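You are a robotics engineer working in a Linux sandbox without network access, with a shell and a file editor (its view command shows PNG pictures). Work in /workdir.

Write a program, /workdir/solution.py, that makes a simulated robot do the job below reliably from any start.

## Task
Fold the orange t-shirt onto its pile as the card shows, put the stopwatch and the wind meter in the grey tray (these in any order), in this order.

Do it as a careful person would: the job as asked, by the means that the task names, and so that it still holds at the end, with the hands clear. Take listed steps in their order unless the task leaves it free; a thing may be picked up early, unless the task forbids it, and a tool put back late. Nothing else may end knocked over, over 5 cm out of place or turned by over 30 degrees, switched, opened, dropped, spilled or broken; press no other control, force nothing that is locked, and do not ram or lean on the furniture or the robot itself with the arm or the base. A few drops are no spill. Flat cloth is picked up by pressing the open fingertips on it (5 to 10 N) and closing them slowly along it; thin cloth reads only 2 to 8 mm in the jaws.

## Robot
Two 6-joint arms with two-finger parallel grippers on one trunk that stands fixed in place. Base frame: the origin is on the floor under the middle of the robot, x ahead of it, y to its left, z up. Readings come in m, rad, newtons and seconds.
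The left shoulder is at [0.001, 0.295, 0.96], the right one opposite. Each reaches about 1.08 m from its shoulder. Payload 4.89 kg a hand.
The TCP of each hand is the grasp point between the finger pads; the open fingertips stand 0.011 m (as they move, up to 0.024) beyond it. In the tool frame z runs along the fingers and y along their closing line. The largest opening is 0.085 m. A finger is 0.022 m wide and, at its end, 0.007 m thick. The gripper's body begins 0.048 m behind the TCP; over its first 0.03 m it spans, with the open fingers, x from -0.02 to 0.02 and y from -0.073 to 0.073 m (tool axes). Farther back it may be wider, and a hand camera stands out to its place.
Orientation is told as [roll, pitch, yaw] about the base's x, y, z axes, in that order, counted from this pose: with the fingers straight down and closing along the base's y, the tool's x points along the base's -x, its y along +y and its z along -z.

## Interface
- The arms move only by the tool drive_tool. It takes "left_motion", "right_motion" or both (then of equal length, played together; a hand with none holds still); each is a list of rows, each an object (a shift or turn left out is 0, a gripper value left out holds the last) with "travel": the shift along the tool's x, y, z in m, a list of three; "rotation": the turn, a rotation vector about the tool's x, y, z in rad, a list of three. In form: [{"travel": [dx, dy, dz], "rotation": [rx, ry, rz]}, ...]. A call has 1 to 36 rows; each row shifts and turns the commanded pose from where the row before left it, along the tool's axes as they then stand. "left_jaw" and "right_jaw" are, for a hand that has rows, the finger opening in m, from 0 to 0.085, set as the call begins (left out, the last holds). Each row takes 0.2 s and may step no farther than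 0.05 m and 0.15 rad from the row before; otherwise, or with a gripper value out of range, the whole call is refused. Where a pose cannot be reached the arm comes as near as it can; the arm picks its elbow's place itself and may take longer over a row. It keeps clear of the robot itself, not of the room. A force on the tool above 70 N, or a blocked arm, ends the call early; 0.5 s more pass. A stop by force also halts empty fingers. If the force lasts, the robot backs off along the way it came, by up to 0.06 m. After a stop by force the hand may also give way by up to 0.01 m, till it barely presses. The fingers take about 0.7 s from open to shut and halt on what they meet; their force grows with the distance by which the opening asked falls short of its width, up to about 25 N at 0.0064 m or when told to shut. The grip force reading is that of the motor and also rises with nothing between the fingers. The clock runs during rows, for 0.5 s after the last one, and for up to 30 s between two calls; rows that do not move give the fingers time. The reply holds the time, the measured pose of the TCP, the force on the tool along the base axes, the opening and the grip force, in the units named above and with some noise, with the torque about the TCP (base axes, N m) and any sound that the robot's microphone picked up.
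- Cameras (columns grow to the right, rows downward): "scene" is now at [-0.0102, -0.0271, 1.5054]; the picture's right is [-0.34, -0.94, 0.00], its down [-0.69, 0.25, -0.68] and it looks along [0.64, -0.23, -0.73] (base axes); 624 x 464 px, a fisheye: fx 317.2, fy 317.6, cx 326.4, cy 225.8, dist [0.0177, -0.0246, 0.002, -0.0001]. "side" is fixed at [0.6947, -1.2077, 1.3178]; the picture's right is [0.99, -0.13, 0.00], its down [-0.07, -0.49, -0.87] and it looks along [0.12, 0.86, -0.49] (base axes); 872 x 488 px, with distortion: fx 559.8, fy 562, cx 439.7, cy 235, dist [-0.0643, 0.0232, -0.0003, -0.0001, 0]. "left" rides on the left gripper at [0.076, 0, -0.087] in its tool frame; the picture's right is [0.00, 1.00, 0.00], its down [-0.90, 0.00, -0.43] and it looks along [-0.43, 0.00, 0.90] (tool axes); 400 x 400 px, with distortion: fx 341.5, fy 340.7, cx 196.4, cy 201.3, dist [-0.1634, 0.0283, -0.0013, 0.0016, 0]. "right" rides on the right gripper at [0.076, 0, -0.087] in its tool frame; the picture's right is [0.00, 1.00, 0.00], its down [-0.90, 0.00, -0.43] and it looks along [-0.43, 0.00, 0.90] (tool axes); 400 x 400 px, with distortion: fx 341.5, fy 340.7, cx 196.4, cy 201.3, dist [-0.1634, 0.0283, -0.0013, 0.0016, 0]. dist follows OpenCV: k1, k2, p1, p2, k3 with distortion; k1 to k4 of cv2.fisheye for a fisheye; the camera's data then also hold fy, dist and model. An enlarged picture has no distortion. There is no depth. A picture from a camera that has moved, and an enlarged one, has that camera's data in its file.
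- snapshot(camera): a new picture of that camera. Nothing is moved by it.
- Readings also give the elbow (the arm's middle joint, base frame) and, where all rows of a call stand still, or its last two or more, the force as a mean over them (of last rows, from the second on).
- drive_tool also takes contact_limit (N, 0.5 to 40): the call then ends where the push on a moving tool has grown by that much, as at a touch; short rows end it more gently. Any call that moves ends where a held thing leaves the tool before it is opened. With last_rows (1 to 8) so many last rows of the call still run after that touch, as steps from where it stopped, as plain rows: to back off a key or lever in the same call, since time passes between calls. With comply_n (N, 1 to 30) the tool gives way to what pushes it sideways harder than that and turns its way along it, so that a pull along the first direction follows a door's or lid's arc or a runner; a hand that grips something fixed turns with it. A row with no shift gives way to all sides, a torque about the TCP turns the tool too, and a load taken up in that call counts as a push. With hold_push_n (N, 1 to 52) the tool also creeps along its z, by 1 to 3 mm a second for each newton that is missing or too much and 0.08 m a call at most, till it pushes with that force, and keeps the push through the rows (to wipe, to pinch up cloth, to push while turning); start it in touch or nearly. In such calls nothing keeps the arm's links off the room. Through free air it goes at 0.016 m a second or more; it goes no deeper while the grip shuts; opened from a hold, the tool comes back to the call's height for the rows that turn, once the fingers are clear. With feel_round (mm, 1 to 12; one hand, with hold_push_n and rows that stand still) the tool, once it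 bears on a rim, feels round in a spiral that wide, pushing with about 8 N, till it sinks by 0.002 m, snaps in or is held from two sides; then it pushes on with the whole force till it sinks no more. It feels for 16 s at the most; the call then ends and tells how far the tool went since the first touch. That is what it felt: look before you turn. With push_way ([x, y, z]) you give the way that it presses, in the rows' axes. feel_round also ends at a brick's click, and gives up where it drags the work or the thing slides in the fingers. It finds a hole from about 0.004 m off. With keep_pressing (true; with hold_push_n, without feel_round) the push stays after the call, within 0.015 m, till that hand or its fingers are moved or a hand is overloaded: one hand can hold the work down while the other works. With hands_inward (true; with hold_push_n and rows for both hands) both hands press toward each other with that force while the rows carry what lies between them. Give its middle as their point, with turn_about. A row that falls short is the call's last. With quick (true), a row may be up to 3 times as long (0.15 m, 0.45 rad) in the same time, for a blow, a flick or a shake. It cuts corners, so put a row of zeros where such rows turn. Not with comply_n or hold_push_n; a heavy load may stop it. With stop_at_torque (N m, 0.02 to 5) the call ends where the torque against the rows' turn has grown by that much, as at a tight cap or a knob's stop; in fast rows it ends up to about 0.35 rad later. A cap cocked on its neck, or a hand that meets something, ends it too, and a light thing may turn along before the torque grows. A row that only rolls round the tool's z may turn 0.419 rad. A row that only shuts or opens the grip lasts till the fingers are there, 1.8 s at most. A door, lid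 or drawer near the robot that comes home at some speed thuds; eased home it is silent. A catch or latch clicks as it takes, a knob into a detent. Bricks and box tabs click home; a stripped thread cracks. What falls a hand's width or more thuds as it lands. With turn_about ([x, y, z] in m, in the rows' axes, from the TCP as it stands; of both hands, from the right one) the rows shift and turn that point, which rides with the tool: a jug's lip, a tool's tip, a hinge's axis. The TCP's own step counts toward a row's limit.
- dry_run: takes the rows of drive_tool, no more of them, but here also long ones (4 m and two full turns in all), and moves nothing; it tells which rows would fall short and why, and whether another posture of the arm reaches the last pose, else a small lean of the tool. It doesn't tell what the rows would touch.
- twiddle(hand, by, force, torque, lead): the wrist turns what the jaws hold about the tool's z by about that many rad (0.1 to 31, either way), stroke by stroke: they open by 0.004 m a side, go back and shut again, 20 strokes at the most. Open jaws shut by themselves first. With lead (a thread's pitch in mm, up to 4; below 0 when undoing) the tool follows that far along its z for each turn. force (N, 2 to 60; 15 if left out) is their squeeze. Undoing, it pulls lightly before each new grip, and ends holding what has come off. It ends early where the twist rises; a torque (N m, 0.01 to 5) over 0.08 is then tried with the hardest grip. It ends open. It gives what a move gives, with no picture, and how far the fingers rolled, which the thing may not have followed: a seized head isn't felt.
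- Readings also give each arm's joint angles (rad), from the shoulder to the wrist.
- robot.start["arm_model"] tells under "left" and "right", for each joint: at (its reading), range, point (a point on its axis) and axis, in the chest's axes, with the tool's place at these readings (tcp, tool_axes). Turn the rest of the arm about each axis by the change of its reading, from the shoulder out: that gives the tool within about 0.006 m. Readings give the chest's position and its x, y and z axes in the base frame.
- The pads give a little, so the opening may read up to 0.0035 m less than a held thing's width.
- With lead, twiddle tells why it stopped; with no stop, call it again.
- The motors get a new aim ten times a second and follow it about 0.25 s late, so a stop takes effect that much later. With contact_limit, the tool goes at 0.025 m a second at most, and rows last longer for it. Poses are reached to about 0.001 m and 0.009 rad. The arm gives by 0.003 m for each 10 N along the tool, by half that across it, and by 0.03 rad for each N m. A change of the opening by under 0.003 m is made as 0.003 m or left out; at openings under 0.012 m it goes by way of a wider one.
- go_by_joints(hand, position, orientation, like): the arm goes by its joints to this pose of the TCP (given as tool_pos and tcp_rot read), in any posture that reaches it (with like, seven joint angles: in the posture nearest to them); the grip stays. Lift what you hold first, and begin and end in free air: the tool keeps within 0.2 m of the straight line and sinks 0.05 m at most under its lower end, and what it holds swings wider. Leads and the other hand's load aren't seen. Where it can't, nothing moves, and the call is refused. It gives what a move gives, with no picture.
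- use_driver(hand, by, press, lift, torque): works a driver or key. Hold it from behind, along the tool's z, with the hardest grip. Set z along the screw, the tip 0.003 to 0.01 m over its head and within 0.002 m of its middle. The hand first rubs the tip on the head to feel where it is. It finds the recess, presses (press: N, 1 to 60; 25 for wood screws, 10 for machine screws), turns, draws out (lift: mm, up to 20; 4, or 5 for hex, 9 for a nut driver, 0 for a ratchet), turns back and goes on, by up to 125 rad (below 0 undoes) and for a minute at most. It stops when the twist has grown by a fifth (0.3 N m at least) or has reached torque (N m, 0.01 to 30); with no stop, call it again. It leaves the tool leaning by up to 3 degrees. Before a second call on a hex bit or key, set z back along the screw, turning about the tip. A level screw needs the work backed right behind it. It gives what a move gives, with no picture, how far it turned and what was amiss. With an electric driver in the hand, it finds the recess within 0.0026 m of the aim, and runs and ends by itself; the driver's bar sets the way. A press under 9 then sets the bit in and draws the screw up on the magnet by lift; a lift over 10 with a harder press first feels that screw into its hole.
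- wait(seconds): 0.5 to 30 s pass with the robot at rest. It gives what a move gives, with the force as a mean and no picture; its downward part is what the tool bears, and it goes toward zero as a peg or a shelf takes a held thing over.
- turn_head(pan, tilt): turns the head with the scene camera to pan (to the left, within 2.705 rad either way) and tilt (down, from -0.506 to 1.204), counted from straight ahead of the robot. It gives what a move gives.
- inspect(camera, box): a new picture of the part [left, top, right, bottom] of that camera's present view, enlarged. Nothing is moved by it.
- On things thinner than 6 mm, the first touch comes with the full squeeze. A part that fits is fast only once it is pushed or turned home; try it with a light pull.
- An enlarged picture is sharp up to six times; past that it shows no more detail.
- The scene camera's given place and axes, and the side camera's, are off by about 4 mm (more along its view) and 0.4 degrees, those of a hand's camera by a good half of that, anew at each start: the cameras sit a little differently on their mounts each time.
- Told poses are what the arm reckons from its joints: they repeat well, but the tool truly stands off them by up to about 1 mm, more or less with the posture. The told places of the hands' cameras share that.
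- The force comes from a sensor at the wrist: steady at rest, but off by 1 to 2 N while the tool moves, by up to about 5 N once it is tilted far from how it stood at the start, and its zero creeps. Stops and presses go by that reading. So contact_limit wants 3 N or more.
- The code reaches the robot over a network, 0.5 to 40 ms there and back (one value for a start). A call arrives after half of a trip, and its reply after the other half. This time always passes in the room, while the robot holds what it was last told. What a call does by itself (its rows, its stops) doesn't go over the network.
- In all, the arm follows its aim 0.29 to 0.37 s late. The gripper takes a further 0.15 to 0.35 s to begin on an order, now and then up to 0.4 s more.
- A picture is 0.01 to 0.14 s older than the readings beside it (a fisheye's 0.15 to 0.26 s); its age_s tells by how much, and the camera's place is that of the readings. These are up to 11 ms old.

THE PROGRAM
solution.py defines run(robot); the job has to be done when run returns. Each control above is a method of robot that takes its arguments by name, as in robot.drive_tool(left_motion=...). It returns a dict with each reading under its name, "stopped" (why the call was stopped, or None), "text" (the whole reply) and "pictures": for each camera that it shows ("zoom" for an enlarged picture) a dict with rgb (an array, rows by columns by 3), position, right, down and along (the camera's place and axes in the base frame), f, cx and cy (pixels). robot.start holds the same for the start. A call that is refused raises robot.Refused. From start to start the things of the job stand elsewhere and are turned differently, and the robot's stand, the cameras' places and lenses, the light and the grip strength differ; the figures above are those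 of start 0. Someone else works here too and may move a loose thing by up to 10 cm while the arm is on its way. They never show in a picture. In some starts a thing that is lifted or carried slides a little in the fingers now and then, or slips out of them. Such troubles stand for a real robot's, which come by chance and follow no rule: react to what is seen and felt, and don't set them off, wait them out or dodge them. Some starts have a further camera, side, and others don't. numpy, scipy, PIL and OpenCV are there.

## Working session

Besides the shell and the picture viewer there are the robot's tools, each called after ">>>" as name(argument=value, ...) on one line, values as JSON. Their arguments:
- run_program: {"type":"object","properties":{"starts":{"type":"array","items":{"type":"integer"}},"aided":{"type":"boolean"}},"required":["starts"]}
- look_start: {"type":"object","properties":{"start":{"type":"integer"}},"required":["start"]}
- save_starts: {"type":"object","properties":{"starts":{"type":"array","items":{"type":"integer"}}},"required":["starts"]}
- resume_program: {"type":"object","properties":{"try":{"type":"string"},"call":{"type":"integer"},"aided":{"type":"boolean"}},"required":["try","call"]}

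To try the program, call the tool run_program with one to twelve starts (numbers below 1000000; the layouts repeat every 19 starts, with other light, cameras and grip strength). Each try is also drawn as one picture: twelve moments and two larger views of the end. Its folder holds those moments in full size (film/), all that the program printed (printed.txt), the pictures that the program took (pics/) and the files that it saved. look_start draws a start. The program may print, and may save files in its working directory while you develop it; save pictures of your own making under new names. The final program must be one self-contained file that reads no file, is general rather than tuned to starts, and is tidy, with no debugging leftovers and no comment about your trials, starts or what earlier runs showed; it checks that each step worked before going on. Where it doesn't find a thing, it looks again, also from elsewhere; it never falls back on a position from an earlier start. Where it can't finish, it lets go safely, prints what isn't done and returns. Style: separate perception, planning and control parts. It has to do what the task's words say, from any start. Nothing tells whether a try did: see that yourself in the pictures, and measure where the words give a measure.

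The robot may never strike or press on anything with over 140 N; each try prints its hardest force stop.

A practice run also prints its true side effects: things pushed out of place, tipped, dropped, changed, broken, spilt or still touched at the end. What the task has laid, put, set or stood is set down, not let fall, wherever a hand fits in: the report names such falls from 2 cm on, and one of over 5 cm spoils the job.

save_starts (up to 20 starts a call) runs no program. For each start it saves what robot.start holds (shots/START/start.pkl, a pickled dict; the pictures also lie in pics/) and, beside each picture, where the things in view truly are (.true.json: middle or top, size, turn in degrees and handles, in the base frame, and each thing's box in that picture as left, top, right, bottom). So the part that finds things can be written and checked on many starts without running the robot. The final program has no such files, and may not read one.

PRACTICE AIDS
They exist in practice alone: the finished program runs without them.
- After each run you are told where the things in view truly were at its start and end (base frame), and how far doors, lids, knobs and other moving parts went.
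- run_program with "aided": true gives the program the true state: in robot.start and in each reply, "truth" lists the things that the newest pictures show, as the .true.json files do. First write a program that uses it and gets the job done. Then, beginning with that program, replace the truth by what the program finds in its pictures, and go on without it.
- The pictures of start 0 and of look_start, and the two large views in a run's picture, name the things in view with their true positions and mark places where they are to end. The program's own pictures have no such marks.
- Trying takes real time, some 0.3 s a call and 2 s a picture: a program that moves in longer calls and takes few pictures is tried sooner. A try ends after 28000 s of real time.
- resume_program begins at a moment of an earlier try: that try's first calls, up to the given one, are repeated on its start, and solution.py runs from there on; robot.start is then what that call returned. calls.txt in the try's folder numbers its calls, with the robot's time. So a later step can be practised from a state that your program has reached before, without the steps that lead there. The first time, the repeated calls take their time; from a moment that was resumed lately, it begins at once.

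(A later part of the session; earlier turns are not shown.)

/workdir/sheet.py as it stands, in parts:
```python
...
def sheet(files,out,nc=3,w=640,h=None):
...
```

```bash
cd /workdir; for s in 11 6 5 13; do echo "=== $s"; cut -c1-420 runs/023_start$s/log.txt | tail -22; done
```

```text
=== 11
GLIMPSE wind meter [0.762, -0.364] cpu 0.0
travel<picture_of t=24.4 r=47 |l [0.877, 0.149, 0.965] F[0.6, 0.4, -0.4] op 0.0851 g 0 |r [0.212, -0.811, 1.16] F[0.3, 0.1, 0.0] op 0.0851 g 0 
FOUND wind meter [0.762, -0.364, 88] err [-1.  2.] 0 m_03
GLIMPSE pile None cpu 0.0
travel<picture_of t=30.1 r=55 |l [0.381, 0.636, 1.202] F[0.2, -0.8, -0.8] op 0.0851 g 0 |r [0.212, -0.812, 1.16] F[-0.3, 0.4, 0.3] op 0.0851 g 0 
GLIMPSE pile [0.972, 0.407] cpu 0.0
travel<picture_of t=33.6 r=61 |l [0.524, 0.858, 1.087] F[0.4, -0.2, -0.9] op 0.0851 g 0 |r [0.212, -0.812, 1.16] F[-0.4, 0.0, 0.0] op 0.0851 g 0 
FOUND pile [0.967, 0.406, -1] err [1. 0.] -2 top [0.967, 0.407, 1] low [0.975, 0.411, -1] m_04
GLIMPSE tray [0.679, 0.323] cpu 7.1
travel<picture_of t=44.6 r=83 |l [0.371, 0.584, 1.021] F[0.7, -0.2, -0.6] op 0.0851 g 0 |r [0.212, -0.812, 1.16] F[-0.3, 0.3, 0.3] op 0.0851 g 0 
FOUND tray None  m_05
GLIMPSE tray None cpu 3.2
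GLIMPSE tray None cpu 6.7
travel<picture_of t=62.1 r=164 |l [0.689, 0.832, 1.202] F[0.0, -0.7, -0.2] op 0.0851 g 0 |r [0.212, -0.812, 1.16] F[-0.1, 0.0, 0.5] op 0.0851 g 0 
GLIMPSE tray None cpu 7.2
travel<picture_of t=73.7 r=204 |l [0.232, 1.005, 1.203] F[0.0, 0.5, -0.8] op 0.0851 g 0 |r [0.212, -0.812, 1.16] F[-0.1, -0.5, 0.2] op 0.0851 g 0 
GLIMPSE tray None cpu 7.2
travel<picture_of t=85.3 r=238 |l [0.216, 0.84, 1.168] F[1.1, 0.5, 0.1] op 0.0851 g 0 |r [-0.311, -0.615, 1.191] F[-0.6, 0.3, 0.5] op 0.0851 g 0 
PRINT Stopped because an arm did not get where it was sent
travel<rest t=90.6 r=244 |l [0.213, 0.812, 1.16] F[0.6, -0.2, 0.1] op 0.0851 g 0 |r [0.213, -0.811, 1.16] F[-0.3, -0.6, 0.0] op 0.0851 g 0 
PRINT Not done: folding the t-shirt onto its pile; putting the wind meter in the tray; putting the stopwatch in the tray
END
=== 6
travel<picture_of t=44.1 r=89 |l [0.686, -0.041, 1.021] F[1.1, 0.1, 0.4] op 0.0851 g 0 |r [0.212, -0.812, 1.16] F[-0.3, 0.1, -0.3] op 0.0851 g 0 
FOUND tray None  m_05
GLIMPSE tray None cpu 3.3
GLIMPSE tray None cpu 6.9
travel<picture_of t=63.6 r=131 |l [0.503, 0.64, 1.203] F[0.5, -0.6, 0.1] op 0.0851 g 0 |r [0.212, -0.812, 1.16] F[0.1, 0.2, -0.3] op 0.0851 g 0 
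GLIMPSE tray None cpu 7.1
travel<picture_of t=76.2 r=183 |l [0.212, 0.812, 1.16] F[1.0, 0.8, 0.5] op 0.0851 g 0 |r [0.533, -0.697, 1.2] F[-0.9, -0.7, -0.3] op 0.0851 g 0 
GLIMPSE tray None cpu 6.6
travel<picture_of t=86.3 r=220 |l [0.212, 0.811, 1.16] F[0.2, 0.1, -0.4] op 0.0851 g 0 |r [0.633, -0.89, 1.202] F[0.1, 0.3, 0.4] op 0.0851 g 0 
GLIMPSE tray None cpu 7.2
travel<picture_of t=98.9 r=262 |l [0.72, 0.857, 1.202] F[0.7, -0.7, 0.2] op 0.0851 g 0 |r [0.212, -0.813, 1.159] F[0.7, 0.3, -0.3] op 0.0851 g 0 
GLIMPSE tray None cpu 7.2
travel<picture_of t=110.6 r=300 |l [0.228, 0.998, 1.202] F[0.3, -0.1, 0.0] op 0.0851 g 0 |r [0.212, -0.812, 1.16] F[0.3, 0.1, -0.3] op 0.0851 g 0 
GLIMPSE tray None cpu 6.7
travel<picture_of t=121.0 r=323 |l [0.212, 0.812, 1.16] F[-0.1, 1.1, 0.1] op 0.0851 g 0 |r [0.448, -1.048, 1.202] F[-0.2, 0.2, 0.0] op 0.0851 g 0 
GLIMPSE tray None cpu 7.2
travel<picture_of t=135.9 r=351 |l [0.212, 0.812, 1.16] F[-0.4, -0.2, 0.5] op 0.0851 g 0 |r [0.053, 0.029, 1.202] F[0.1, -0.5, -0.3] op 0.0851 g 0 
travel<picture_of t=136.7 r=354 |l [0.212, 0.812, 1.16] F[-0.4, -0.1, 0.4] op 0.0851 g 0 |r [0.053, 0.029, 1.203] F[0.0, -0.6, -0.6] op 0.0851 g 0 
PRINT Stopped because an arm did not get where it was sent
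travel<rest t=143.9 r=364 |l [0.212, 0.812, 1.16] F[0.3, -0.8, 0.2] op 0.0851 g 0 |r [0.211, -0.812, 1.159] F[0.1, 0.5, -0.4] op 0.0851 g 0 
PRINT Not done: folding the t-shirt onto its pile; putting the wind meter in the tray; putting the stopwatch in the tray
END
=== 5
SPOT  None
travel<picture_of t=154.2 r=335 |l [-0.601, 0.615, 1.2] F[-1.0, 0.8, 0.2] op 0.0853 g 0 |r [0.217, -0.81, 1.161] F[0.3, 0.2, 0.1] op 0.0853 g 0 
PRINT Stopped because an arm did not get where it was sent
travel<picture_of t=162.3 r=347 |l [0.68, 0.533, 1.012] F[-1.1, -0.9, 0.0] op 0.0853 g 0 |r [0.212, -0.812, 1.16] F[0.1, -0.1, -0.7] op 0.0853 g 0 
travel<picture_of t=163.6 r=350 |l [0.721, 0.52, 1.009] F[-1.1, -0.9, 0.0] op 0.0853 g 0 |r [0.212, -0.812, 1.16] F[0.0, 0.2, -0.2] op 0.0853 g 0 
FOUND tray [0.704, 0.797, 9] err [-3.  2.] -1 m_16
plan plan_carry cost 0.00 slack 0.071 {'left': 1} left cpu 0.0
travel<approach t=174.5 r=369 |l [0.642, 0.556, 0.886] F[-1.0, -0.4, 0.2] op 0.0853 g 0 |r [0.212, -0.812, 1.16] F[0.0, -0.2, -0.4] op 0.0853 g 0 
take<carry t=176.5 r=372 |l [0.642, 0.556, 0.806] F[-0.6, 0.1, 0.1] op 0.0307 g 0 
feel<take t=178.6 r=375 |l [0.643, 0.557, 0.776] F[-0.9, 0.1, -0.2] op 0.0307 g 0 
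set_jaws<take t=180.3 r=378 |l [0.643, 0.556, 0.775] F[-0.6, -0.3, 0.1] op 0.0027 g 17 
carry<move t=185.8 r=391 |l [0.64, 0.097, 0.783] F[-0.9, 0.8, -0.8] op 0.0027 g 16 
lower<carry t=186.9 r=394 |l [0.643, 0.096, 0.783] F[-0.9, 0.1, -1.3] op 0.0027 g 17 
feel<lower t=188.2 r=398 |l [0.642, 0.097, 0.775] F[-0.9, -0.1, 1.7] op 0.0027 g 16 [('stopped', "stopped in row 4 (left hand): the force on the tool changed by as much as was asked; the commanded pose now lies on the row's line")]
feel<lower t=189.3 r=400 |l [0.642, 0.097, 0.775] F[-0.4, -0.1, 0.7] op 0.0027 g 16 [('stopped', "stopped in row 3 (left hand): the force on the tool changed by as much as was asked; the commanded pose now lies on the row's line")]
set_jaws<release t=190.7 r=402 |l [0.642, 0.097, 0.775] F[-0.7, 0.2, 0.1] op 0.0300 g 0 
release<carry t=191.8 r=403 |l [0.642, 0.096, 0.834] F[-0.8, 0.1, -0.1] op 0.0300 g 0 
travel<picture_of t=195.1 r=407 |l [0.728, 0.144, 1.011] F[-1.0, 0.5, 0.1] op 0.0853 g 0 |r [0.213, -0.811, 1.16] F[-0.3, 0.0, 0.0] op 0.0853 g 0 
FOUND tray [0.705, 0.329, 7] err [-1. -3.] 0 m_17
travel<rest t=204.3 r=421 |l [0.216, 0.814, 1.159] F[-1.0, -0.3, -0.2] op 0.0853 g 0 |r [0.213, -0.812, 1.16] F[0.1, -0.2, 0.2] op 0.0853 g 0 
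PRINT Not done: folding the t-shirt onto its pile; putting the wind meter in the tray; putting the stopwatch in the tray
END
=== 13
plan plan_halving cost 49.20 slack -0.021 {'right': 1, 'left': -1} left cpu 8.2
plan plan_halving cost 50.87 slack -0.014 {'right': 1, 'left': 1} left cpu 7.1
plan plan_halving cost 30.28 slack -0.012 {'right': 1, 'left': 1} right cpu 5.3
plan plan_halving cost 22.15 slack -0.018 {'right': 1, 'left': 1} right cpu 5.4
plan plan_halving cost 71.16 slack -0.023 {'right': 1, 'left': 1} right cpu 4.1
plan plan_halving cost 46.02 slack -0.018 {'right': 1, 'left': 1} right cpu 4.7
plan plan_halving cost 21.61 slack -0.011 {'right': 1, 'left': 1} left cpu 7.0
plan plan_sides_in cost 1.10 slack -0.000 {'right': 1, 'left': 1} right cpu 2.3
plan plan_sides_in cost 0.53 slack -0.000 {'right': 1, 'left': 1} right cpu 2.1
plan plan_halving cost 88.16 slack -0.020 {'right': 1, 'left': 1} left cpu 3.7
plan plan_halving cost 144.82 slack -0.026 {'right': -1, 'left': 1} right cpu 4.3
plan plan_halving cost 146.11 slack -0.023 {'right': -1, 'left': 1} left cpu 5.3
plan plan_halving cost 37.70 slack -0.015 {'right': 1, 'left': 1} right cpu 4.6
plan plan_halving cost 103.39 slack -0.030 {'right': 1, 'left': 1} right cpu 3.5
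plan plan_halving cost 25.83 slack -0.013 {'right': 1, 'left': -1} left cpu 6.1
plan plan_halving cost 111.13 slack -0.025 {'right': 1, 'left': 1} right cpu 3.7
plan plan_halving cost 107.75 slack -0.031 {'right': 1, 'left': 1} right cpu 3.0
plan plan_halving cost 24.90 slack -0.011 {'right': 1, 'left': 1} right cpu 6.2
PRINT Stopped because there is no place where both hands can fold the shirt
travel<rest t=94.6 r=490 |l [0.211, 0.814, 1.161] F[0.3, 0.4, 0.0] op 0.0852 g 0 |r [0.212, -0.811, 1.16] F[0.6, -1.1, -0.3] op 0.0852 g 0 
PRINT Not done: folding the t-shirt onto its pile; putting the wind meter in the tray; putting the stopwatch in the tray
END
```

```bash
cd /workdir && for s in 5 13; do echo "=== $s"; grep -vE "^[a-z_]+<" runs/023_start$s/log.txt | cut -c1-200 | head -40; ls runs/023_start$s; done; cat sheet.py; python3 -c "
from sheet import sheet
import glob
sheet(['runs/023_start11/m_05_tray.png','runs/023_start6/m_05_tray.png']+sorted(glob.glob('runs/023_start5/m_*map.png'))[:2]+sorted(glob.glob('runs/023_start13/m_*map.png'))[:2],'/tmp/s.png',3,540,540)"
```

```text
=== 5
GLIMPSE t-shirt [0.848, -0.222] cpu 0.0
FOUND t-shirt [0.854, 0.0, 0]  m_01
GLIMPSE stopwatch [0.938, 0.421] cpu 0.0
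FOUND stopwatch None  m_02
GLIMPSE stopwatch [0.928, 0.423] cpu 0.0
FOUND stopwatch [0.935, 0.437, 153] err [151. 685.] -36 m_03
GLIMPSE wind meter [0.911, -0.361] cpu 0.0
FOUND wind meter [0.911, -0.368, 85] err [-0. -0.] 0 m_04
GLIMPSE pile [0.983, 0.405] cpu 0.0
FOUND pile [0.959, 0.411, 0] err [-7.  3.] -1 top [0.965, 0.408, 1] low [0.973, 0.412, -1] m_05
GLIMPSE tray [0.71, 0.33] cpu 6.9
FOUND tray [0.706, 0.338, 10] err [-1.  3.] 3 m_06
SPOT  [0.68, 0.495, 10]
TABLE 0.7394
plan plan_sides_in cost 0.70 slack -0.000 {'left': -1, 'right': 1} left cpu 5.9
plan plan_halving cost 0.30 slack -0.000 {'right': -1, 'left': -1} left cpu 5.7
LAYOUT [0.854, 0.035, 0] -1 left [0.779, 0.411, 0] ('right', 'left') cpu 14
SPOT  [0.705, 0.795, 10]
FOUND tray [0.704, 0.335, 7] err [-3.  0.] 0 m_09
plan plan_carry cost 0.00 slack 0.071 {'left': 1} left cpu 0.1
FOUND tray [0.707, 0.793, 10] err [ 0. -2.] 0 m_10
SPOT  None
SPOT  None
SPOT  None
SPOT  None
SPOT  None
PRINT Stopped because an arm did not get where it was sent
FOUND tray [0.704, 0.797, 9] err [-3.  2.] -1 m_16
plan plan_carry cost 0.00 slack 0.071 {'left': 1} left cpu 0.0
FOUND tray [0.705, 0.329, 7] err [-1. -3.] 0 m_17
PRINT Not done: folding the t-shirt onto its pile; putting the wind meter in the tray; putting the stopwatch in the tray
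END
calls.txt
film
film.png
log.txt
m_01_t-shirt.png
m_02_stopwatch.png
m_03_stopwatch.png
m_04_windmeter.png
m_05_pile.png
m_06_tray.png
m_07_map.png
m_08_map.png
m_09_tray.png
m_10_tray.png
m_11_map.png
m_12_map.png
m_13_map.png
m_14_map.png
m_15_map.png
m_16_tray.png
m_17_tray.png
pics
pics.pkl
printed.txt
solution.py
=== 13
GLIMPSE t-shirt [0.727, 0.466] cpu 0.0
FOUND t-shirt [0.854, 0.0, 0]  m_01
GLIMPSE stopwatch [0.819, -0.231] cpu 0.0
FOUND stopwatch [0.819, -0.235, -15] err [-4. -0.] 5 m_02
GLIMPSE wind meter [0.88, -0.338] cpu 0.0
FOUND wind meter [0.88, -0.337, 85] err [-5.  1.] -0 m_03
GLIMPSE pile None cpu 0.0
GLIMPSE pile [0.984, 0.406] cpu 0.0
FOUND pile [0.967, 0.405, -1] err [1. 2.] -2 top [0.965, 0.404, 1] low [0.974, 0.409, -1] m_04
GLIMPSE tray [0.692, 0.307] cpu 7.3
FOUND tray [0.689, 0.311, 6] err [-3.  0.] 4 m_05
SPOT  [0.762, 0.548, 6]
TABLE 0.7402
plan plan_sides_in cost 0.75 slack -0.000 {'right': 1, 'left': 1} right cpu 2.1
plan plan_halving cost 170.84 slack -0.027 {'right': 1, 'left': 1} right cpu 4.1
plan plan_sides_in cost 0.47 slack -0.000 {'right': 1, 'left': 1} right cpu 2.6
plan plan_sides_in cost 0.90 slack -0.000 {'right': 1, 'left': 1} right cpu 2.0
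plan plan_halving cost 12.09 slack -0.005 {'right': 1, 'left': -1} right cpu 6.8
plan plan_sides_in cost 0.49 slack -0.000 {'right': 1, 'left': 1} right cpu 3.3
plan plan_halving cost 17.69 slack -0.008 {'right': 1, 'left': -1} left cpu 7.9
plan plan_halving cost 21.44 slack -0.014 {'right': 1, 'left': 1} right cpu 3.9
plan plan_sides_in cost 0.54 slack -0.000 {'right': 1, 'left': 1} right cpu 3.8
plan plan_halving cost 66.27 slack -0.023 {'right': -1, 'left': 1} left cpu 6.0
plan plan_sides_in cost 0.90 slack -0.000 {'right': 1, 'left': 1} right cpu 2.2
plan plan_halving cost 88.39 slack -0.021 {'right': 1, 'left': -1} left cpu 6.2
plan plan_halving cost 35.01 slack -0.014 {'right': 1, 'left': 1} left cpu 7.6
plan plan_halving cost 57.43 slack -0.020 {'right': 1, 'left': 1} left cpu 5.4
plan plan_halving cost 81.26 slack -0.023 {'right': 1, 'left': 1} right cpu 5.8
plan plan_halving cost 156.99 slack -0.028 {'right': 1, 'left': 1} right cpu 3.7
plan plan_halving cost 26.64 slack -0.016 {'right': 1, 'left': 1} left cpu 5.4
plan plan_halving cost 32.09 slack -0.014 {'right': 1, 'left': -1} right cpu 8.7
plan plan_halving cost 128.34 slack -0.029 {'right': 1, 'left': 1} right cpu 3.1
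plan plan_halving cost 28.41 slack -0.018 {'right': 1, 'left': -1} right cpu 6.2
plan plan_halving cost 101.16 slack -0.022 {'right': 1, 'left': -1} left cpu 6.1
plan plan_sides_in cost 1.42 slack -0.000 {'right': 1, 'left': 1} right cpu 4.0
plan plan_sides_in cost 0.42 slack -0.000 {'right': 1, 'left': 1} right cpu 3.1
plan plan_halving cost 49.20 slack -0.021 {'right': 1, 'left': -1} left cpu 8.2
plan plan_halving cost 50.87 slack -0.014 {'right': 1, 'left': 1} left cpu 7.1
plan plan_halving cost 30.28 slack -0.012 {'right': 1, 'left': 1} right cpu 5.3
plan plan_halving cost 22.15 slack -0.018 {'right': 1, 'left': 1} right cpu 5.4
calls.txt
film
film.png
log.txt
m_01_t-shirt.png
m_02_stopwatch.png
m_03_windmeter.png
m_04_pile.png
m_05_tray.png
m_06_map.png
pics
pics.pkl
printed.txt
solution.py
import sys,glob,cv2,numpy as np,os
def sheet(files,out,nc=3,w=640,h=None):
    ims=[]
    for f in files:
        im=cv2.imread(f); s=w/im.shape[1]
        hh=h or int(w*0.6)
        s=min(s,hh/im.shape[0]); im=cv2.resize(im,None,fx=s,fy=s,interpolation=cv2.INTER_AREA)
        c=np.zeros((hh,w,3),np.uint8); c[:im.shape[0],:im.shape[1]]=im[:hh,:w]
        cv2.putText(c,os.path.basename(f)[:-4],(5,18),0,0.6,(0,255,0),2); ims.append(c)
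    while len(ims)%nc: ims.append(ims[0]*0)
    cv2.imwrite(out,np.vstack([np.hstack(ims[i:i+nc]) for i in range(0,len(ims),nc)]))
if __name__=='__main__':
    # sheet.py RUN [pattern] [nc] [w]
    d=sorted(glob.glob('runs/*'))[-1] if len(sys.argv)<2 or sys.argv[1]=='-' else glob.glob('runs/%s*'%sys.argv[1])[0]
    pats=(sys.argv[2] if len(sys.argv)>2 else '*').split(',')
    fs=sorted(set(f for p in pats for f in glob.glob(d+'/pics/'+p+'.png') if not os.path.basename(f).startswith('000')))
    sheet(fs,'pics/sheet.png',int(sys.argv[3]) if len(sys.argv)>3 else 3,int(sys.argv[4]) if len(sys.argv)>4 else 600); print(d,len(fs))
```

View /tmp/s.png

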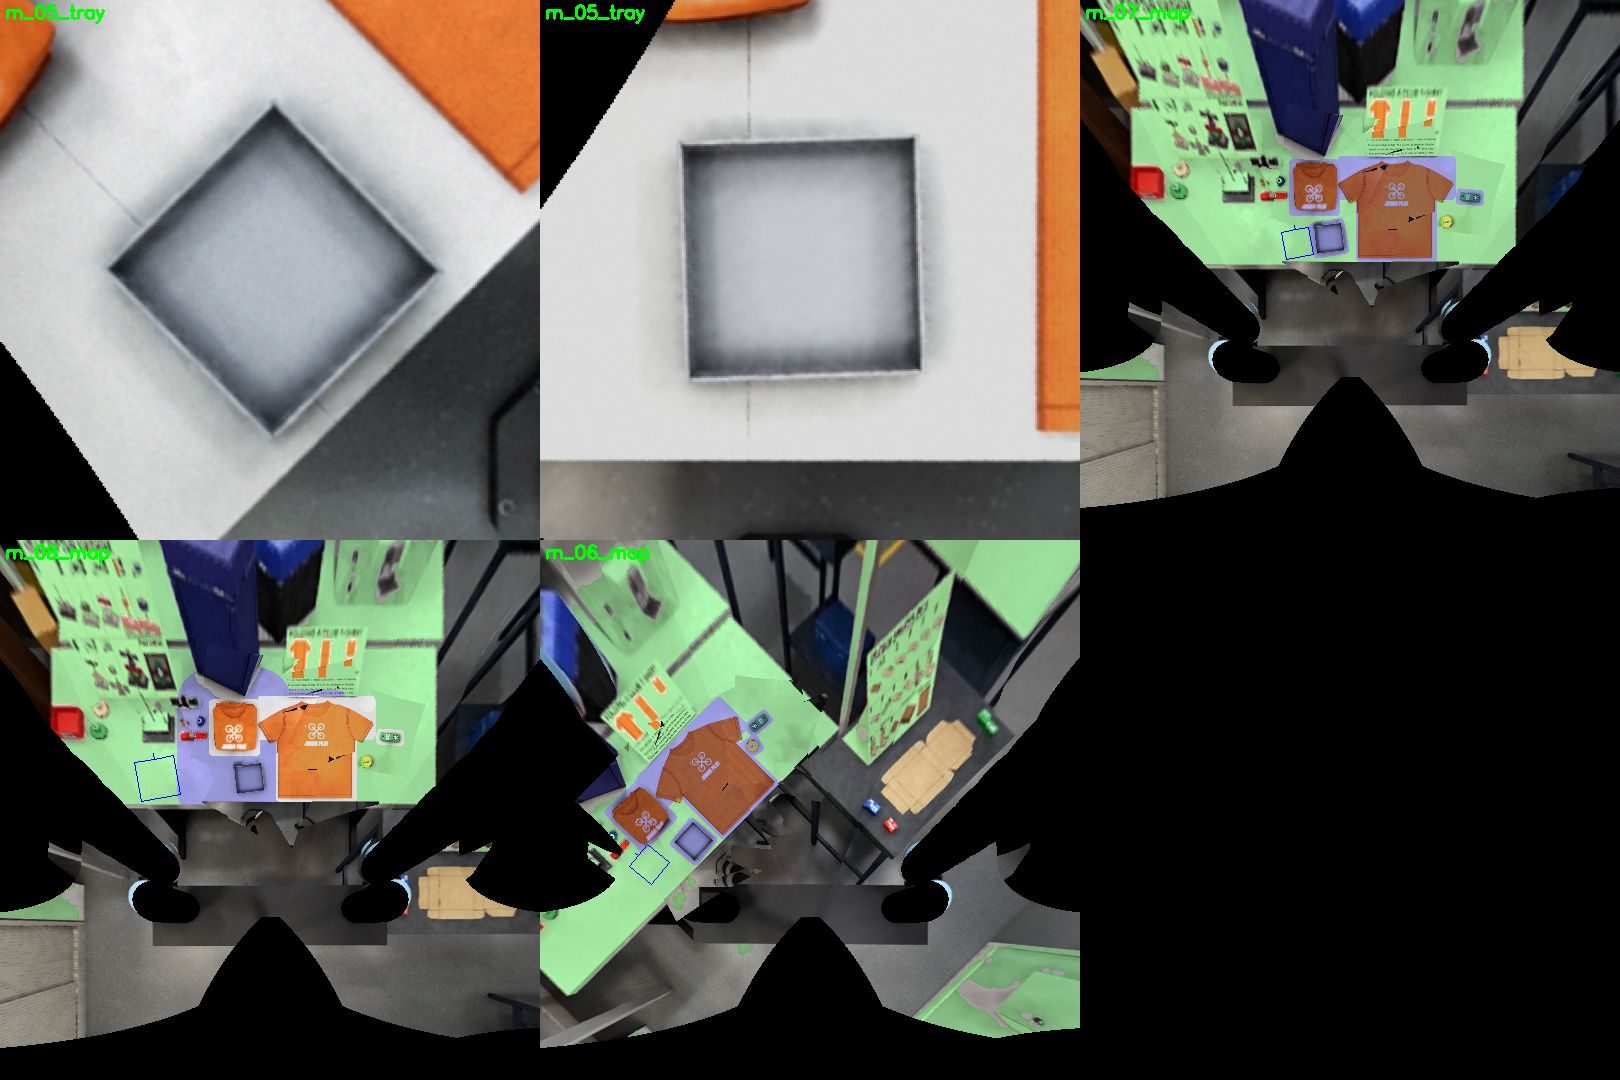

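```bash
cd /workdir && for s in 8 4 17 0; do echo "=== $s"; grep -vE "^[a-z_]+<|^plan plan_carry|^GLIMPSE" runs/023_start$s/log.txt | cut -c1-170; done
```

```text
=== 8
FOUND t-shirt [0.854, 0.0, 0]  m_01
FOUND stopwatch [0.749, -0.252, -2] err [-2.  2.] -1 m_02
FOUND wind meter [0.707, -0.362, -33] err [-1.  3.] 1 m_03
FOUND pile [0.965, 0.405, 0] err [-3.  1.] -1 top [0.967, 0.403, 1] low [0.975, 0.407, -1] m_04
FOUND tray [0.718, 0.353, -7] err [-2.  2.] -3 m_05
SPOT  [0.753, 0.521, -7]
TABLE 0.7401
plan plan_sides_in cost 1.04 slack -0.000 {'right': 1, 'left': 1} right cpu 3.1
plan plan_halving cost 96.70 slack -0.039 {'left': -1, 'right': -1} left cpu 2.4
plan plan_sides_in cost 0.48 slack -0.000 {'right': 1, 'left': 1} right cpu 5.0
plan plan_halving cost 0.54 slack -0.000 {'left': 1, 'right': -1} left cpu 6.5
LAYOUT [0.792, -0.208, 60] -1 right [0.68, 0.195, 90] ('left', 'right') cpu 18
SPOT  [0.675, 0.783, -7]
FOUND tray [0.718, 0.349, -4] err [ 1. -1.] 0 m_08
FOUND tray [0.68, 0.782, -7] err [4. 1.] 0 m_09
SPOT  [0.802, 0.924, -33]
FOUND wind meter [0.705, -0.367, -34] err [ 2. -2.] 0 m_11
FOUND wind meter [0.703, -0.365, -34] err [-2. -2.] 0 m_12
FOUND wind meter [0.799, 0.921, -34] err [-1. -1.] 0 m_13
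SPOT  [0.827, 0.751, -2]
FOUND stopwatch [0.751, -0.252, -4] err [-1.  3.] -3 m_15
FOUND stopwatch [0.747, -0.257, 1] err [-0. -3.] 2 m_16
FOUND stopwatch [0.746, -0.257, -5] err [-1. -3.] -4 m_17
FOUND stopwatch [0.828, 0.75, -8] err [-1. -2.] 1 m_18
FOUND t-shirt [0.849, -0.001, 0]  m_19
plan plan_sides_in cost 1.03 slack -0.000 {'right': 1, 'left': 1} right cpu 3.3
FOLD  [0.812, -0.217, 65] L 0.491 W 0.194 out 0.003 m_20
FOUND pile [0.966, 0.406, 0] err [-3.  2.] -1 top [0.967, 0.403, 1] low [0.975, 0.407, -1] m_21
plan plan_slide cost 0.00 slack 0.044 {'left': 1} left cpu 0.0
FOUND pile [0.677, 0.189, 93] err [2. 1.] -2 top [0.674, 0.19, 95] low [0.666, 0.203, 93] m_22
plan plan_halving cost 2.40 slack -0.003 {'left': 1, 'right': 1} left cpu 5.1
FOLD  [0.673, 0.186, 94] L 0.249 W 0.210 out 0.008 m_23
TRUE  top 0.035 [-18.   4.] [[71, 46, 6], [51, -39, 9], [50, 37, 26], [28, 17, 6], [107, -9, 2]]
PUSH  wall 0.0 off 0.065 to [0.764, 0.433, 48] slack -0.000
FOUND pile [0.759, 0.447, 56] err [-0.  9.] -6 top [0.752, 0.44, 62] low [0.745, 0.446, 61] m_24
TRUE  top 0.035 [3. 3.] [[93, 40, 5], [70, -43, 8], [72, 31, 25], [49, 13, 6], [126, -18, -7]]
PUSH  wall -1.6 off 0.065 to [0.836, 0.374, 38] slack 0.055
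FOUND pile [0.836, 0.372, 38] err [ 1. 11.] -5 top [0.827, 0.365, 43] low [0.826, 0.371, 41] m_25
TRUE  top 0.035 [ 3. -1.] [[93, 33, 5], [69, -50, 8], [72, 27, 25], [49, 9, 6], [127, -24, -7]]
PUSH  wall -1.6 off 0.065 to [0.909, 0.172, 2] slack 0.066
FOUND pile [0.905, 0.163, 0] err [12.  2.] -7 top [0.895, 0.171, 7] low [0.902, 0.179, 5] m_26
TRUE  top 0.035 [  2. -10.] [[92, 22, 5], [66, -60, 7], [72, 15, 25], [47, -2, 6], [126, -35, -5]]
PUSH  wall 1.6 off 0.000 to [0.904, 0.405, 0] slack 0.066
FOUND pile [0.915, 0.397, -3] err [12.  8.] -7 top [0.9, 0.4, 4] low [0.907, 0.404, 2] m_27
TRUE  top 0.035 [4. 0.] [[94, 34, 5], [68, -48, 7], [74, 27, 25], [50, 9, 6], [127, -23, -8]]
PUSH  wall 0.0 off -0.020 to [0.966, 0.404, 0] slack 0.060
FOUND pile [0.968, 0.391, -5] err [8. 4.] -6 top [0.96, 0.394, 1] low [0.963, 0.395, -1] m_28
TRUE  top 0.035 [ 6. -0.] [[97, 32, 5], [70, -49, 7], [76, 26, 25], [52, 9, 6], [128, -24, -10]]
PUSH  wall -1.6 off -0.065 to [0.967, 0.365, 0] slack 0.066
PUSH  wall 1.6 off -0.065 to [0.969, 0.403, -2] slack 0.066
FOUND pile [0.975, 0.396, -5] err [13.  8.] -7 top [0.96, 0.399, 2] low [0.964, 0.4, -1] m_29
TRUE  top 0.035 [ 6. -0.] [[96, 32, 5], [70, -50, 7], [77, 26, 25], [52, 9, 6], [127, -25, -10]]
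PUSH  wall 1.6 off -0.065 to [0.977, 0.424, 0] slack 0.066
FOUND pile [0.977, 0.418, -1] err [11. 10.] -6 top [0.962, 0.419, 5] low [0.969, 0.422, 3] m_30
TRUE  top 0.035 [6. 2.] [[96, 35, 5], [70, -47, 7], [76, 29, 24], [52, 11, 6], [127, -21, -10]]
PUSH  wall -1.6 off -0.030 to [0.977, 0.406, 0] slack 0.066
PUSH  wall 1.6 off -0.060 to [0.977, 0.424, 0] slack 0.066
PUSH  wall 0.0 off -0.065 to [0.977, 0.418, -1] slack 0.066
FOUND tray [0.681, 0.785, -7] err [3. 4.] 0 m_31
FOUND tray [0.722, 0.346, -4] err [4. 1.] 0 m_32
FOUND tray [0.722, 0.346, -4] err [4. 1.] 0 m_33
FOUND wind meter [0.805, 0.921, -34] err [3. 2.] 0 m_34
FOUND wind meter [0.798, 0.922, -34] err [-2. -2.] 0 m_35
FOUND wind meter [0.798, 0.922, -34] err [-3. -2.] 0 m_36
GONE False cells 1710 [0.09 0.31 0.44 0.78] true 0.004 m_37
INHAND -0.0037 true -0.0026 m_38
FOUND tray [0.719, 0.344, -4] err [ 1. -1.] 0 m_39
FOUND wind meter [0.718, 0.313, -4] err [ 1. -2.] -0 m_40
FOUND stopwatch [0.83, 0.749, -13] err [ 2. -2.] -4 m_41
FOUND stopwatch [0.826, 0.75, -5] err [-2. -3.] 4 m_42
GONE False cells 1945 [0.12 0.19 0.25 0.56] true 0.001 m_43
INHAND 0.0010 true -0.0003 m_44
FOUND tray [0.718, 0.349, -4] err [-3.  2.] 0 m_45
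FOUND wind meter [0.718, 0.317, -4] err [-1.  1.] -0 m_46
FOUND stopwatch [0.72, 0.371, -114] err [-2.  2.] -24 m_47
END
=== 4
FOUND t-shirt [0.854, 0.0, 0]  m_01
FOUND stopwatch [0.754, -0.228, -32] err [-0.  2.] -4 m_02
FOUND wind meter [0.826, -0.364, 83] err [-0.  2.] 1 m_03
FOUND pile [0.962, 0.405, 0] err [-7.  0.] -1 top [0.969, 0.405, 1] low [0.977, 0.408, -1] m_04
FOUND tray [0.697, 0.322, 0] err [0. 0.] 3 m_05
SPOT  [0.7, 0.483, 0]
TABLE 0.7396
plan plan_sides_in cost 1.48 slack -0.001 {'left': -1, 'right': 1} left cpu 3.2
plan plan_halving cost 0.31 slack -0.000 {'right': 1, 'left': -1} left cpu 6.1
LAYOUT [0.854, 0.07, 0] -1 left [0.812, 0.406, 0] ('right', 'left') cpu 12
SPOT  [0.702, 0.793, 0]
FOUND tray [0.697, 0.321, 87] err [ 0. -1.] 0 m_08
FOUND tray [0.704, 0.793, 0] err [ 1. -1.] 0 m_09
FOUND t-shirt [0.853, -0.005, 0]  m_10
plan plan_sides_in cost 1.61 slack -0.001 {'left': -1, 'right': 1} left cpu 3.6
FOLD  [0.848, 0.066, 1] L 0.483 W 0.188 out 0.010 m_11
FOUND pile [0.966, 0.405, 0] err [-3.  0.] -1 top [0.969, 0.405, 1] low [0.977, 0.408, -1] m_12
plan plan_slide cost 0.01 slack -0.000 {'left': 1} left cpu 0.1
FOUND pile [0.817, 0.401, -2] err [ 3. -2.] -3 top [0.814, 0.404, 2] low [0.823, 0.409, -1] m_13
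plan plan_halving cost 0.31 slack -0.000 {'right': 1, 'left': -1} left cpu 5.1
FOLD  [0.813, 0.406, 0] L 0.250 W 0.197 out 0.006 m_14
TRUE  top 0.037 [-13.   4.] [[83, 39, 5], [63, -34, 17], [43, 60, 24], [41, -3, 7], [117, 2, 2]]
PUSH  wall 0.0 off -0.004 to [0.966, 0.405, 0] slack 0.066
FOUND pile [0.963, 0.407, -1] err [6. 1.] -4 top [0.957, 0.406, 3] low [0.966, 0.413, 1] m_15
TRUE  top 0.037 [-2.  3.] [[95, 38, 5], [75, -35, 17], [55, 58, 24], [53, -5, 7], [126, 1, -7]]
FOUND tray [0.704, 0.793, 0] err [ 1. -1.] 0 m_16
FOUND tray [0.699, 0.32, 87] err [ 1. -1.] 0 m_17
FOUND tray [0.698, 0.324, -2] err [0. 3.] 1 m_18
FOUND wind meter [0.827, -0.364, 83] err [0. 2.] 1 m_19
FOUND wind meter [0.826, -0.366, 83] err [-1.  0.] 0 m_20
FOUND tray [0.7, 0.32, 87] err [ 2. -1.] 0 m_21
FOUND wind meter None  m_22
FOUND wind meter [0.731, 0.175, 20] err [1. 1.] 0 m_23
FOUND wind meter [0.729, 0.174, 20] err [-1.  0.] 0 m_24
GONE False cells 1627 [0.1  0.26 0.39 0.76] true 0.002 m_25
INHAND -0.0012 true 0.0024 m_26
FOUND tray [0.7, 0.32, 87] err [ 2. -1.] 0 m_27
FOUND wind meter [0.699, 0.349, 177] err [ 1. -1.] 0 m_28
FOUND stopwatch [0.754, -0.231, -28] err [-0. -1.] -0 m_29
FOUND stopwatch [0.753, -0.228, -35] err [-1.  2.] -6 m_30
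FOUND tray [0.7, 0.32, 88] err [ 2. -1.] 1 m_31
FOUND wind meter [0.699, 0.349, 177] err [ 1. -2.] 0 m_32
FOUND stopwatch [0.722, 0.091, -78] err [1. 2.] -3 m_33
FOUND stopwatch [0.722, 0.088, -79] err [ 1. -1.] -5 m_34
FOUND stopwatch [0.721, 0.091, -74] err [0. 2.] -0 m_35
GONE False cells 2139 [0.17 0.28 0.33 0.94] true 0.002 m_36
INHAND -0.0002 true 0.0018 m_37
FOUND tray [0.699, 0.321, 87] err [1. 0.] 0 m_38
FOUND wind meter [0.698, 0.349, 176] err [-0. -1.] -0 m_39
FOUND stopwatch [0.698, 0.295, 89] err [1. 1.] 177 m_40
END
=== 17
FOUND t-shirt [0.854, -0.0, 0]  m_01
FOUND stopwatch [0.826, -0.283, 4] err [-1. -2.] -11 m_02
FOUND wind meter [0.842, -0.39, 39] err [-1. -2.] 1 m_03
FOUND pile [0.96, 0.414, 0] err [-6.  3.] -1 top [0.966, 0.411, 1] low [0.974, 0.415, -1] m_04
FOUND tray [0.705, 0.349, 6] err [1. 0.] 1 m_05
SPOT  [0.686, 0.508, 6]
TABLE 0.7398
plan plan_sides_in cost 0.54 slack -0.000 {'left': -1, 'right': 1} left cpu 3.8
plan plan_halving cost 0.36 slack -0.000 {'right': 1, 'left': -1} left cpu 4.9
LAYOUT [0.854, 0.14, 0] 1 left [0.84, 0.414, 0] ('right', 'left') cpu 11
SPOT  [0.706, 0.798, 6]
FOUND tray [0.705, 0.35, 5] err [1. 1.] 0 m_08
FOUND tray [0.704, 0.799, 6] err [-3.  1.] 0 m_09
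FOUND t-shirt [0.851, 0.005, 0]  m_10
plan plan_sides_in cost 0.56 slack -0.000 {'left': -1, 'right': 1} left cpu 3.3
FOLD  [0.853, 0.148, 2] L 0.478 W 0.189 out 0.004 m_11
FOUND pile [0.964, 0.411, 1] err [-2.  0.] 0 top [0.966, 0.411, 1] low [0.974, 0.415, -1] m_12
plan plan_slide cost 0.02 slack -0.000 {'left': 1} left cpu 0.1
FOUND pile [0.846, 0.413, -2] err [0. 0.] -1 top [0.845, 0.413, -1] low [0.858, 0.415, -3] m_13
plan plan_halving cost 0.37 slack -0.000 {'right': 1, 'left': -1} left cpu 5.4
FOLD  [0.842, 0.41, 0] L 0.249 W 0.199 out 0.011 m_14
TRUE  top 0.038 [-17.  -2.] [[72, 48, 6], [68, -31, 7], [29, 13, 8], [42, -61, 33], [114, -9, 2]]
PUSH  wall 0.0 off -0.010 to [0.964, 0.411, 1] slack 0.066
FOUND pile [0.953, 0.41, 3] err [-1. -1.] 1 top [0.954, 0.412, 2] low [0.962, 0.418, 0] m_15
TRUE  top 0.038 [-7. -3.] [[81, 48, 5], [77, -32, 7], [37, 13, 8], [52, -62, 32], [124, -8, -1]]
PUSH  wall 0.0 off 0.055 to [0.964, 0.411, 2] slack 0.066
FOUND pile [0.959, 0.411, 3] err [-1. -2.] 1 top [0.96, 0.413, 2] low [0.967, 0.418, -1] m_16
TRUE  top 0.038 [-8. -4.] [[82, 47, 5], [77, -32, 7], [37, 12, 8], [51, -62, 32], [124, -9, -1]]
FOUND tray [0.704, 0.799, 6] err [-3.  1.] 0 m_17
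FOUND tray [0.704, 0.351, 5] err [-2.  2.] 0 m_18
FOUND tray [0.706, 0.346, 5] err [ 0. -3.] 0 m_19
FOUND wind meter [0.842, -0.39, 39] err [-1. -1.] 1 m_20
FOUND wind meter [0.839, -0.391, 39] err [-4. -3.] 1 m_21
GONE False cells 1636 [0.08 0.32 0.51 0.82] true 0.003 m_22
INHAND -0.0004 true -0.0035 m_23
FOUND tray [0.702, 0.348, 5] err [-4. -1.] 0 m_24
FOUND wind meter [0.703, 0.373, 5] err [-4. -0.] 0 m_25
FOUND stopwatch [0.824, -0.28, 11] err [-3.  2.] -4 m_26
FOUND stopwatch [0.821, -0.283, 28] err [-6. -1.] 13 m_27
GONE False cells 1922 [0.23 0.5  0.63 1.  ] true 0.004 m_28
INHAND 0.0019 true -0.0020 m_29
FOUND tray [0.707, 0.35, 5] err [1. 1.] 0 m_30
FOUND wind meter [0.708, 0.374, 4] err [1. 1.] -1 m_31
FOUND stopwatch [0.707, 0.322, 102] err [2. 0.] 3 m_32
END
=== 0
FOUND t-shirt [0.854, -0.0, 0]  m_01
FOUND stopwatch [0.799, -0.226, 28] err [-0.  1.] -4 m_02
FOUND wind meter [0.787, -0.45, 18] err [1. 1.] 0 m_03
FOUND pile [0.963, 0.409, 0] err [-3.  2.] -1 top [0.966, 0.408, 1] low [0.974, 0.412, -1] m_04
FOUND tray [0.73, 0.353, 74] err [-3.  3.] 0 m_05
SPOT  [0.741, 0.516, 74]
TABLE 0.7391
plan plan_sides_in cost 0.75 slack -0.000 {'left': -1, 'right': 1} left cpu 4.3
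plan plan_halving cost 0.30 slack -0.000 {'right': 1, 'left': -1} left cpu 3.8
LAYOUT [0.854, 0.035, 0] -1 left [0.783, 0.41, 0] ('right', 'left') cpu 10
SPOT  [0.732, 0.796, 74]
FOUND tray [0.735, 0.348, 74] err [ 2. -2.] 0 m_08
FOUND tray [0.737, 0.797, 77] err [3. 1.] 3 m_09
FOUND t-shirt [0.851, 0.002, 0]  m_10
plan plan_sides_in cost 0.74 slack -0.000 {'left': -1, 'right': 1} left cpu 4.4
FOLD  [0.849, 0.032, 1] L 0.485 W 0.184 out 0.007 m_11
FOUND pile [0.962, 0.406, 1] err [-3. -2.] -0 top [0.966, 0.408, 1] low [0.974, 0.412, -1] m_12
plan plan_slide cost 0.00 slack -0.000 {'left': 1} left cpu 0.1
FOUND pile [0.789, 0.41, -3] err [ 5. -1.] -3 top [0.784, 0.411, 0] low [0.793, 0.413, -3] m_13
plan plan_halving cost 0.29 slack -0.000 {'right': 1, 'left': -1} right cpu 3.6
FOLD  [0.785, 0.412, -1] L 0.243 W 0.196 out 0.010 m_14
TRUE  top 0.039 [-7.  5.] [[91, 47, 16], [74, -25, 7], [44, 63, 29], [39, 3, 6], [119, 3, 1]]
PUSH  wall 0.0 off -0.009 to [0.962, 0.406, 1] slack 0.066
FOUND pile [0.861, 0.412, -2] err [33.  5.] -2 top [0.828, 0.407, 0] low [0.835, 0.411, -2] m_15
TRUE  top 0.039 [-3.  6.] [[95, 48, 16], [78, -24, 7], [48, 63, 29], [42, 3, 6], [122, 3, -3]]
FOUND pile [0.835, 0.411, -2] err [7. 4.] -2 top [0.828, 0.407, 0] low [0.835, 0.411, -2] m_16
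TRUE  top 0.039 [-3.  6.] [[95, 48, 16], [78, -24, 7], [48, 63, 29], [42, 3, 6], [122, 3, -3]]
PUSH  wall 0.0 off -0.009 to [0.962, 0.406, 1] slack 0.066
FOUND pile [0.961, 0.407, 0] err [7. 4.] -3 top [0.954, 0.403, 3] low [0.962, 0.41, 0] m_17
TRUE  top 0.039 [6. 5.] [[105, 47, 15], [87, -26, 6], [57, 62, 29], [51, 2, 6], [127, 2, -9]]
FOUND tray [0.736, 0.797, 71] err [2. 1.] -3 m_18
FOUND tray [0.737, 0.343, 75] err [3. 1.] 1 m_19
FOUND tray [0.735, 0.342, 74] err [1. 0.] 0 m_20
FOUND wind meter [0.787, -0.45, 18] err [1. 0.] 0 m_21
FOUND wind meter [0.785, -0.451, 18] err [-1. -0.] -0 m_22
GONE False cells 1596 [0.11 0.26 0.39 0.82] true 0.001 m_23
INHAND -0.0014 true -0.0001 m_24
FOUND tray [0.735, 0.343, 74] err [1. 1.] 0 m_25
FOUND wind meter [0.743, 0.371, 163] err [1. 1.] -1 m_26
FOUND stopwatch [0.799, -0.226, 35] err [0. 1.] 3 m_27
FOUND stopwatch [0.797, -0.227, 29] err [-2. -0.] -3 m_28
FOUND tray [0.736, 0.34, 73] err [ 2. -2.] -1 m_29
FOUND wind meter [0.745, 0.368, 163] err [ 2. -3.] -1 m_30
FOUND stopwatch [0.751, 0.181, -18] err [-0. 19.] -66 m_31
FOUND stopwatch [0.75, 0.16, 51] err [-1. -2.] 4 m_32
FOUND stopwatch [0.749, 0.161, 41] err [-2. -1.] -6 m_33
GONE False cells 1935 [0.13 0.2  0.25 0.5 ] true 0.003 m_34
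INHAND -0.0031 true -0.0014 m_35
FOUND tray [0.736, 0.34, 73] err [ 2. -2.] -1 m_36
FOUND wind meter [0.745, 0.368, 163] err [ 2. -3.] -1 m_37
FOUND stopwatch [0.729, 0.308, -109] err [ 1. -3.] -179 m_38
END
```

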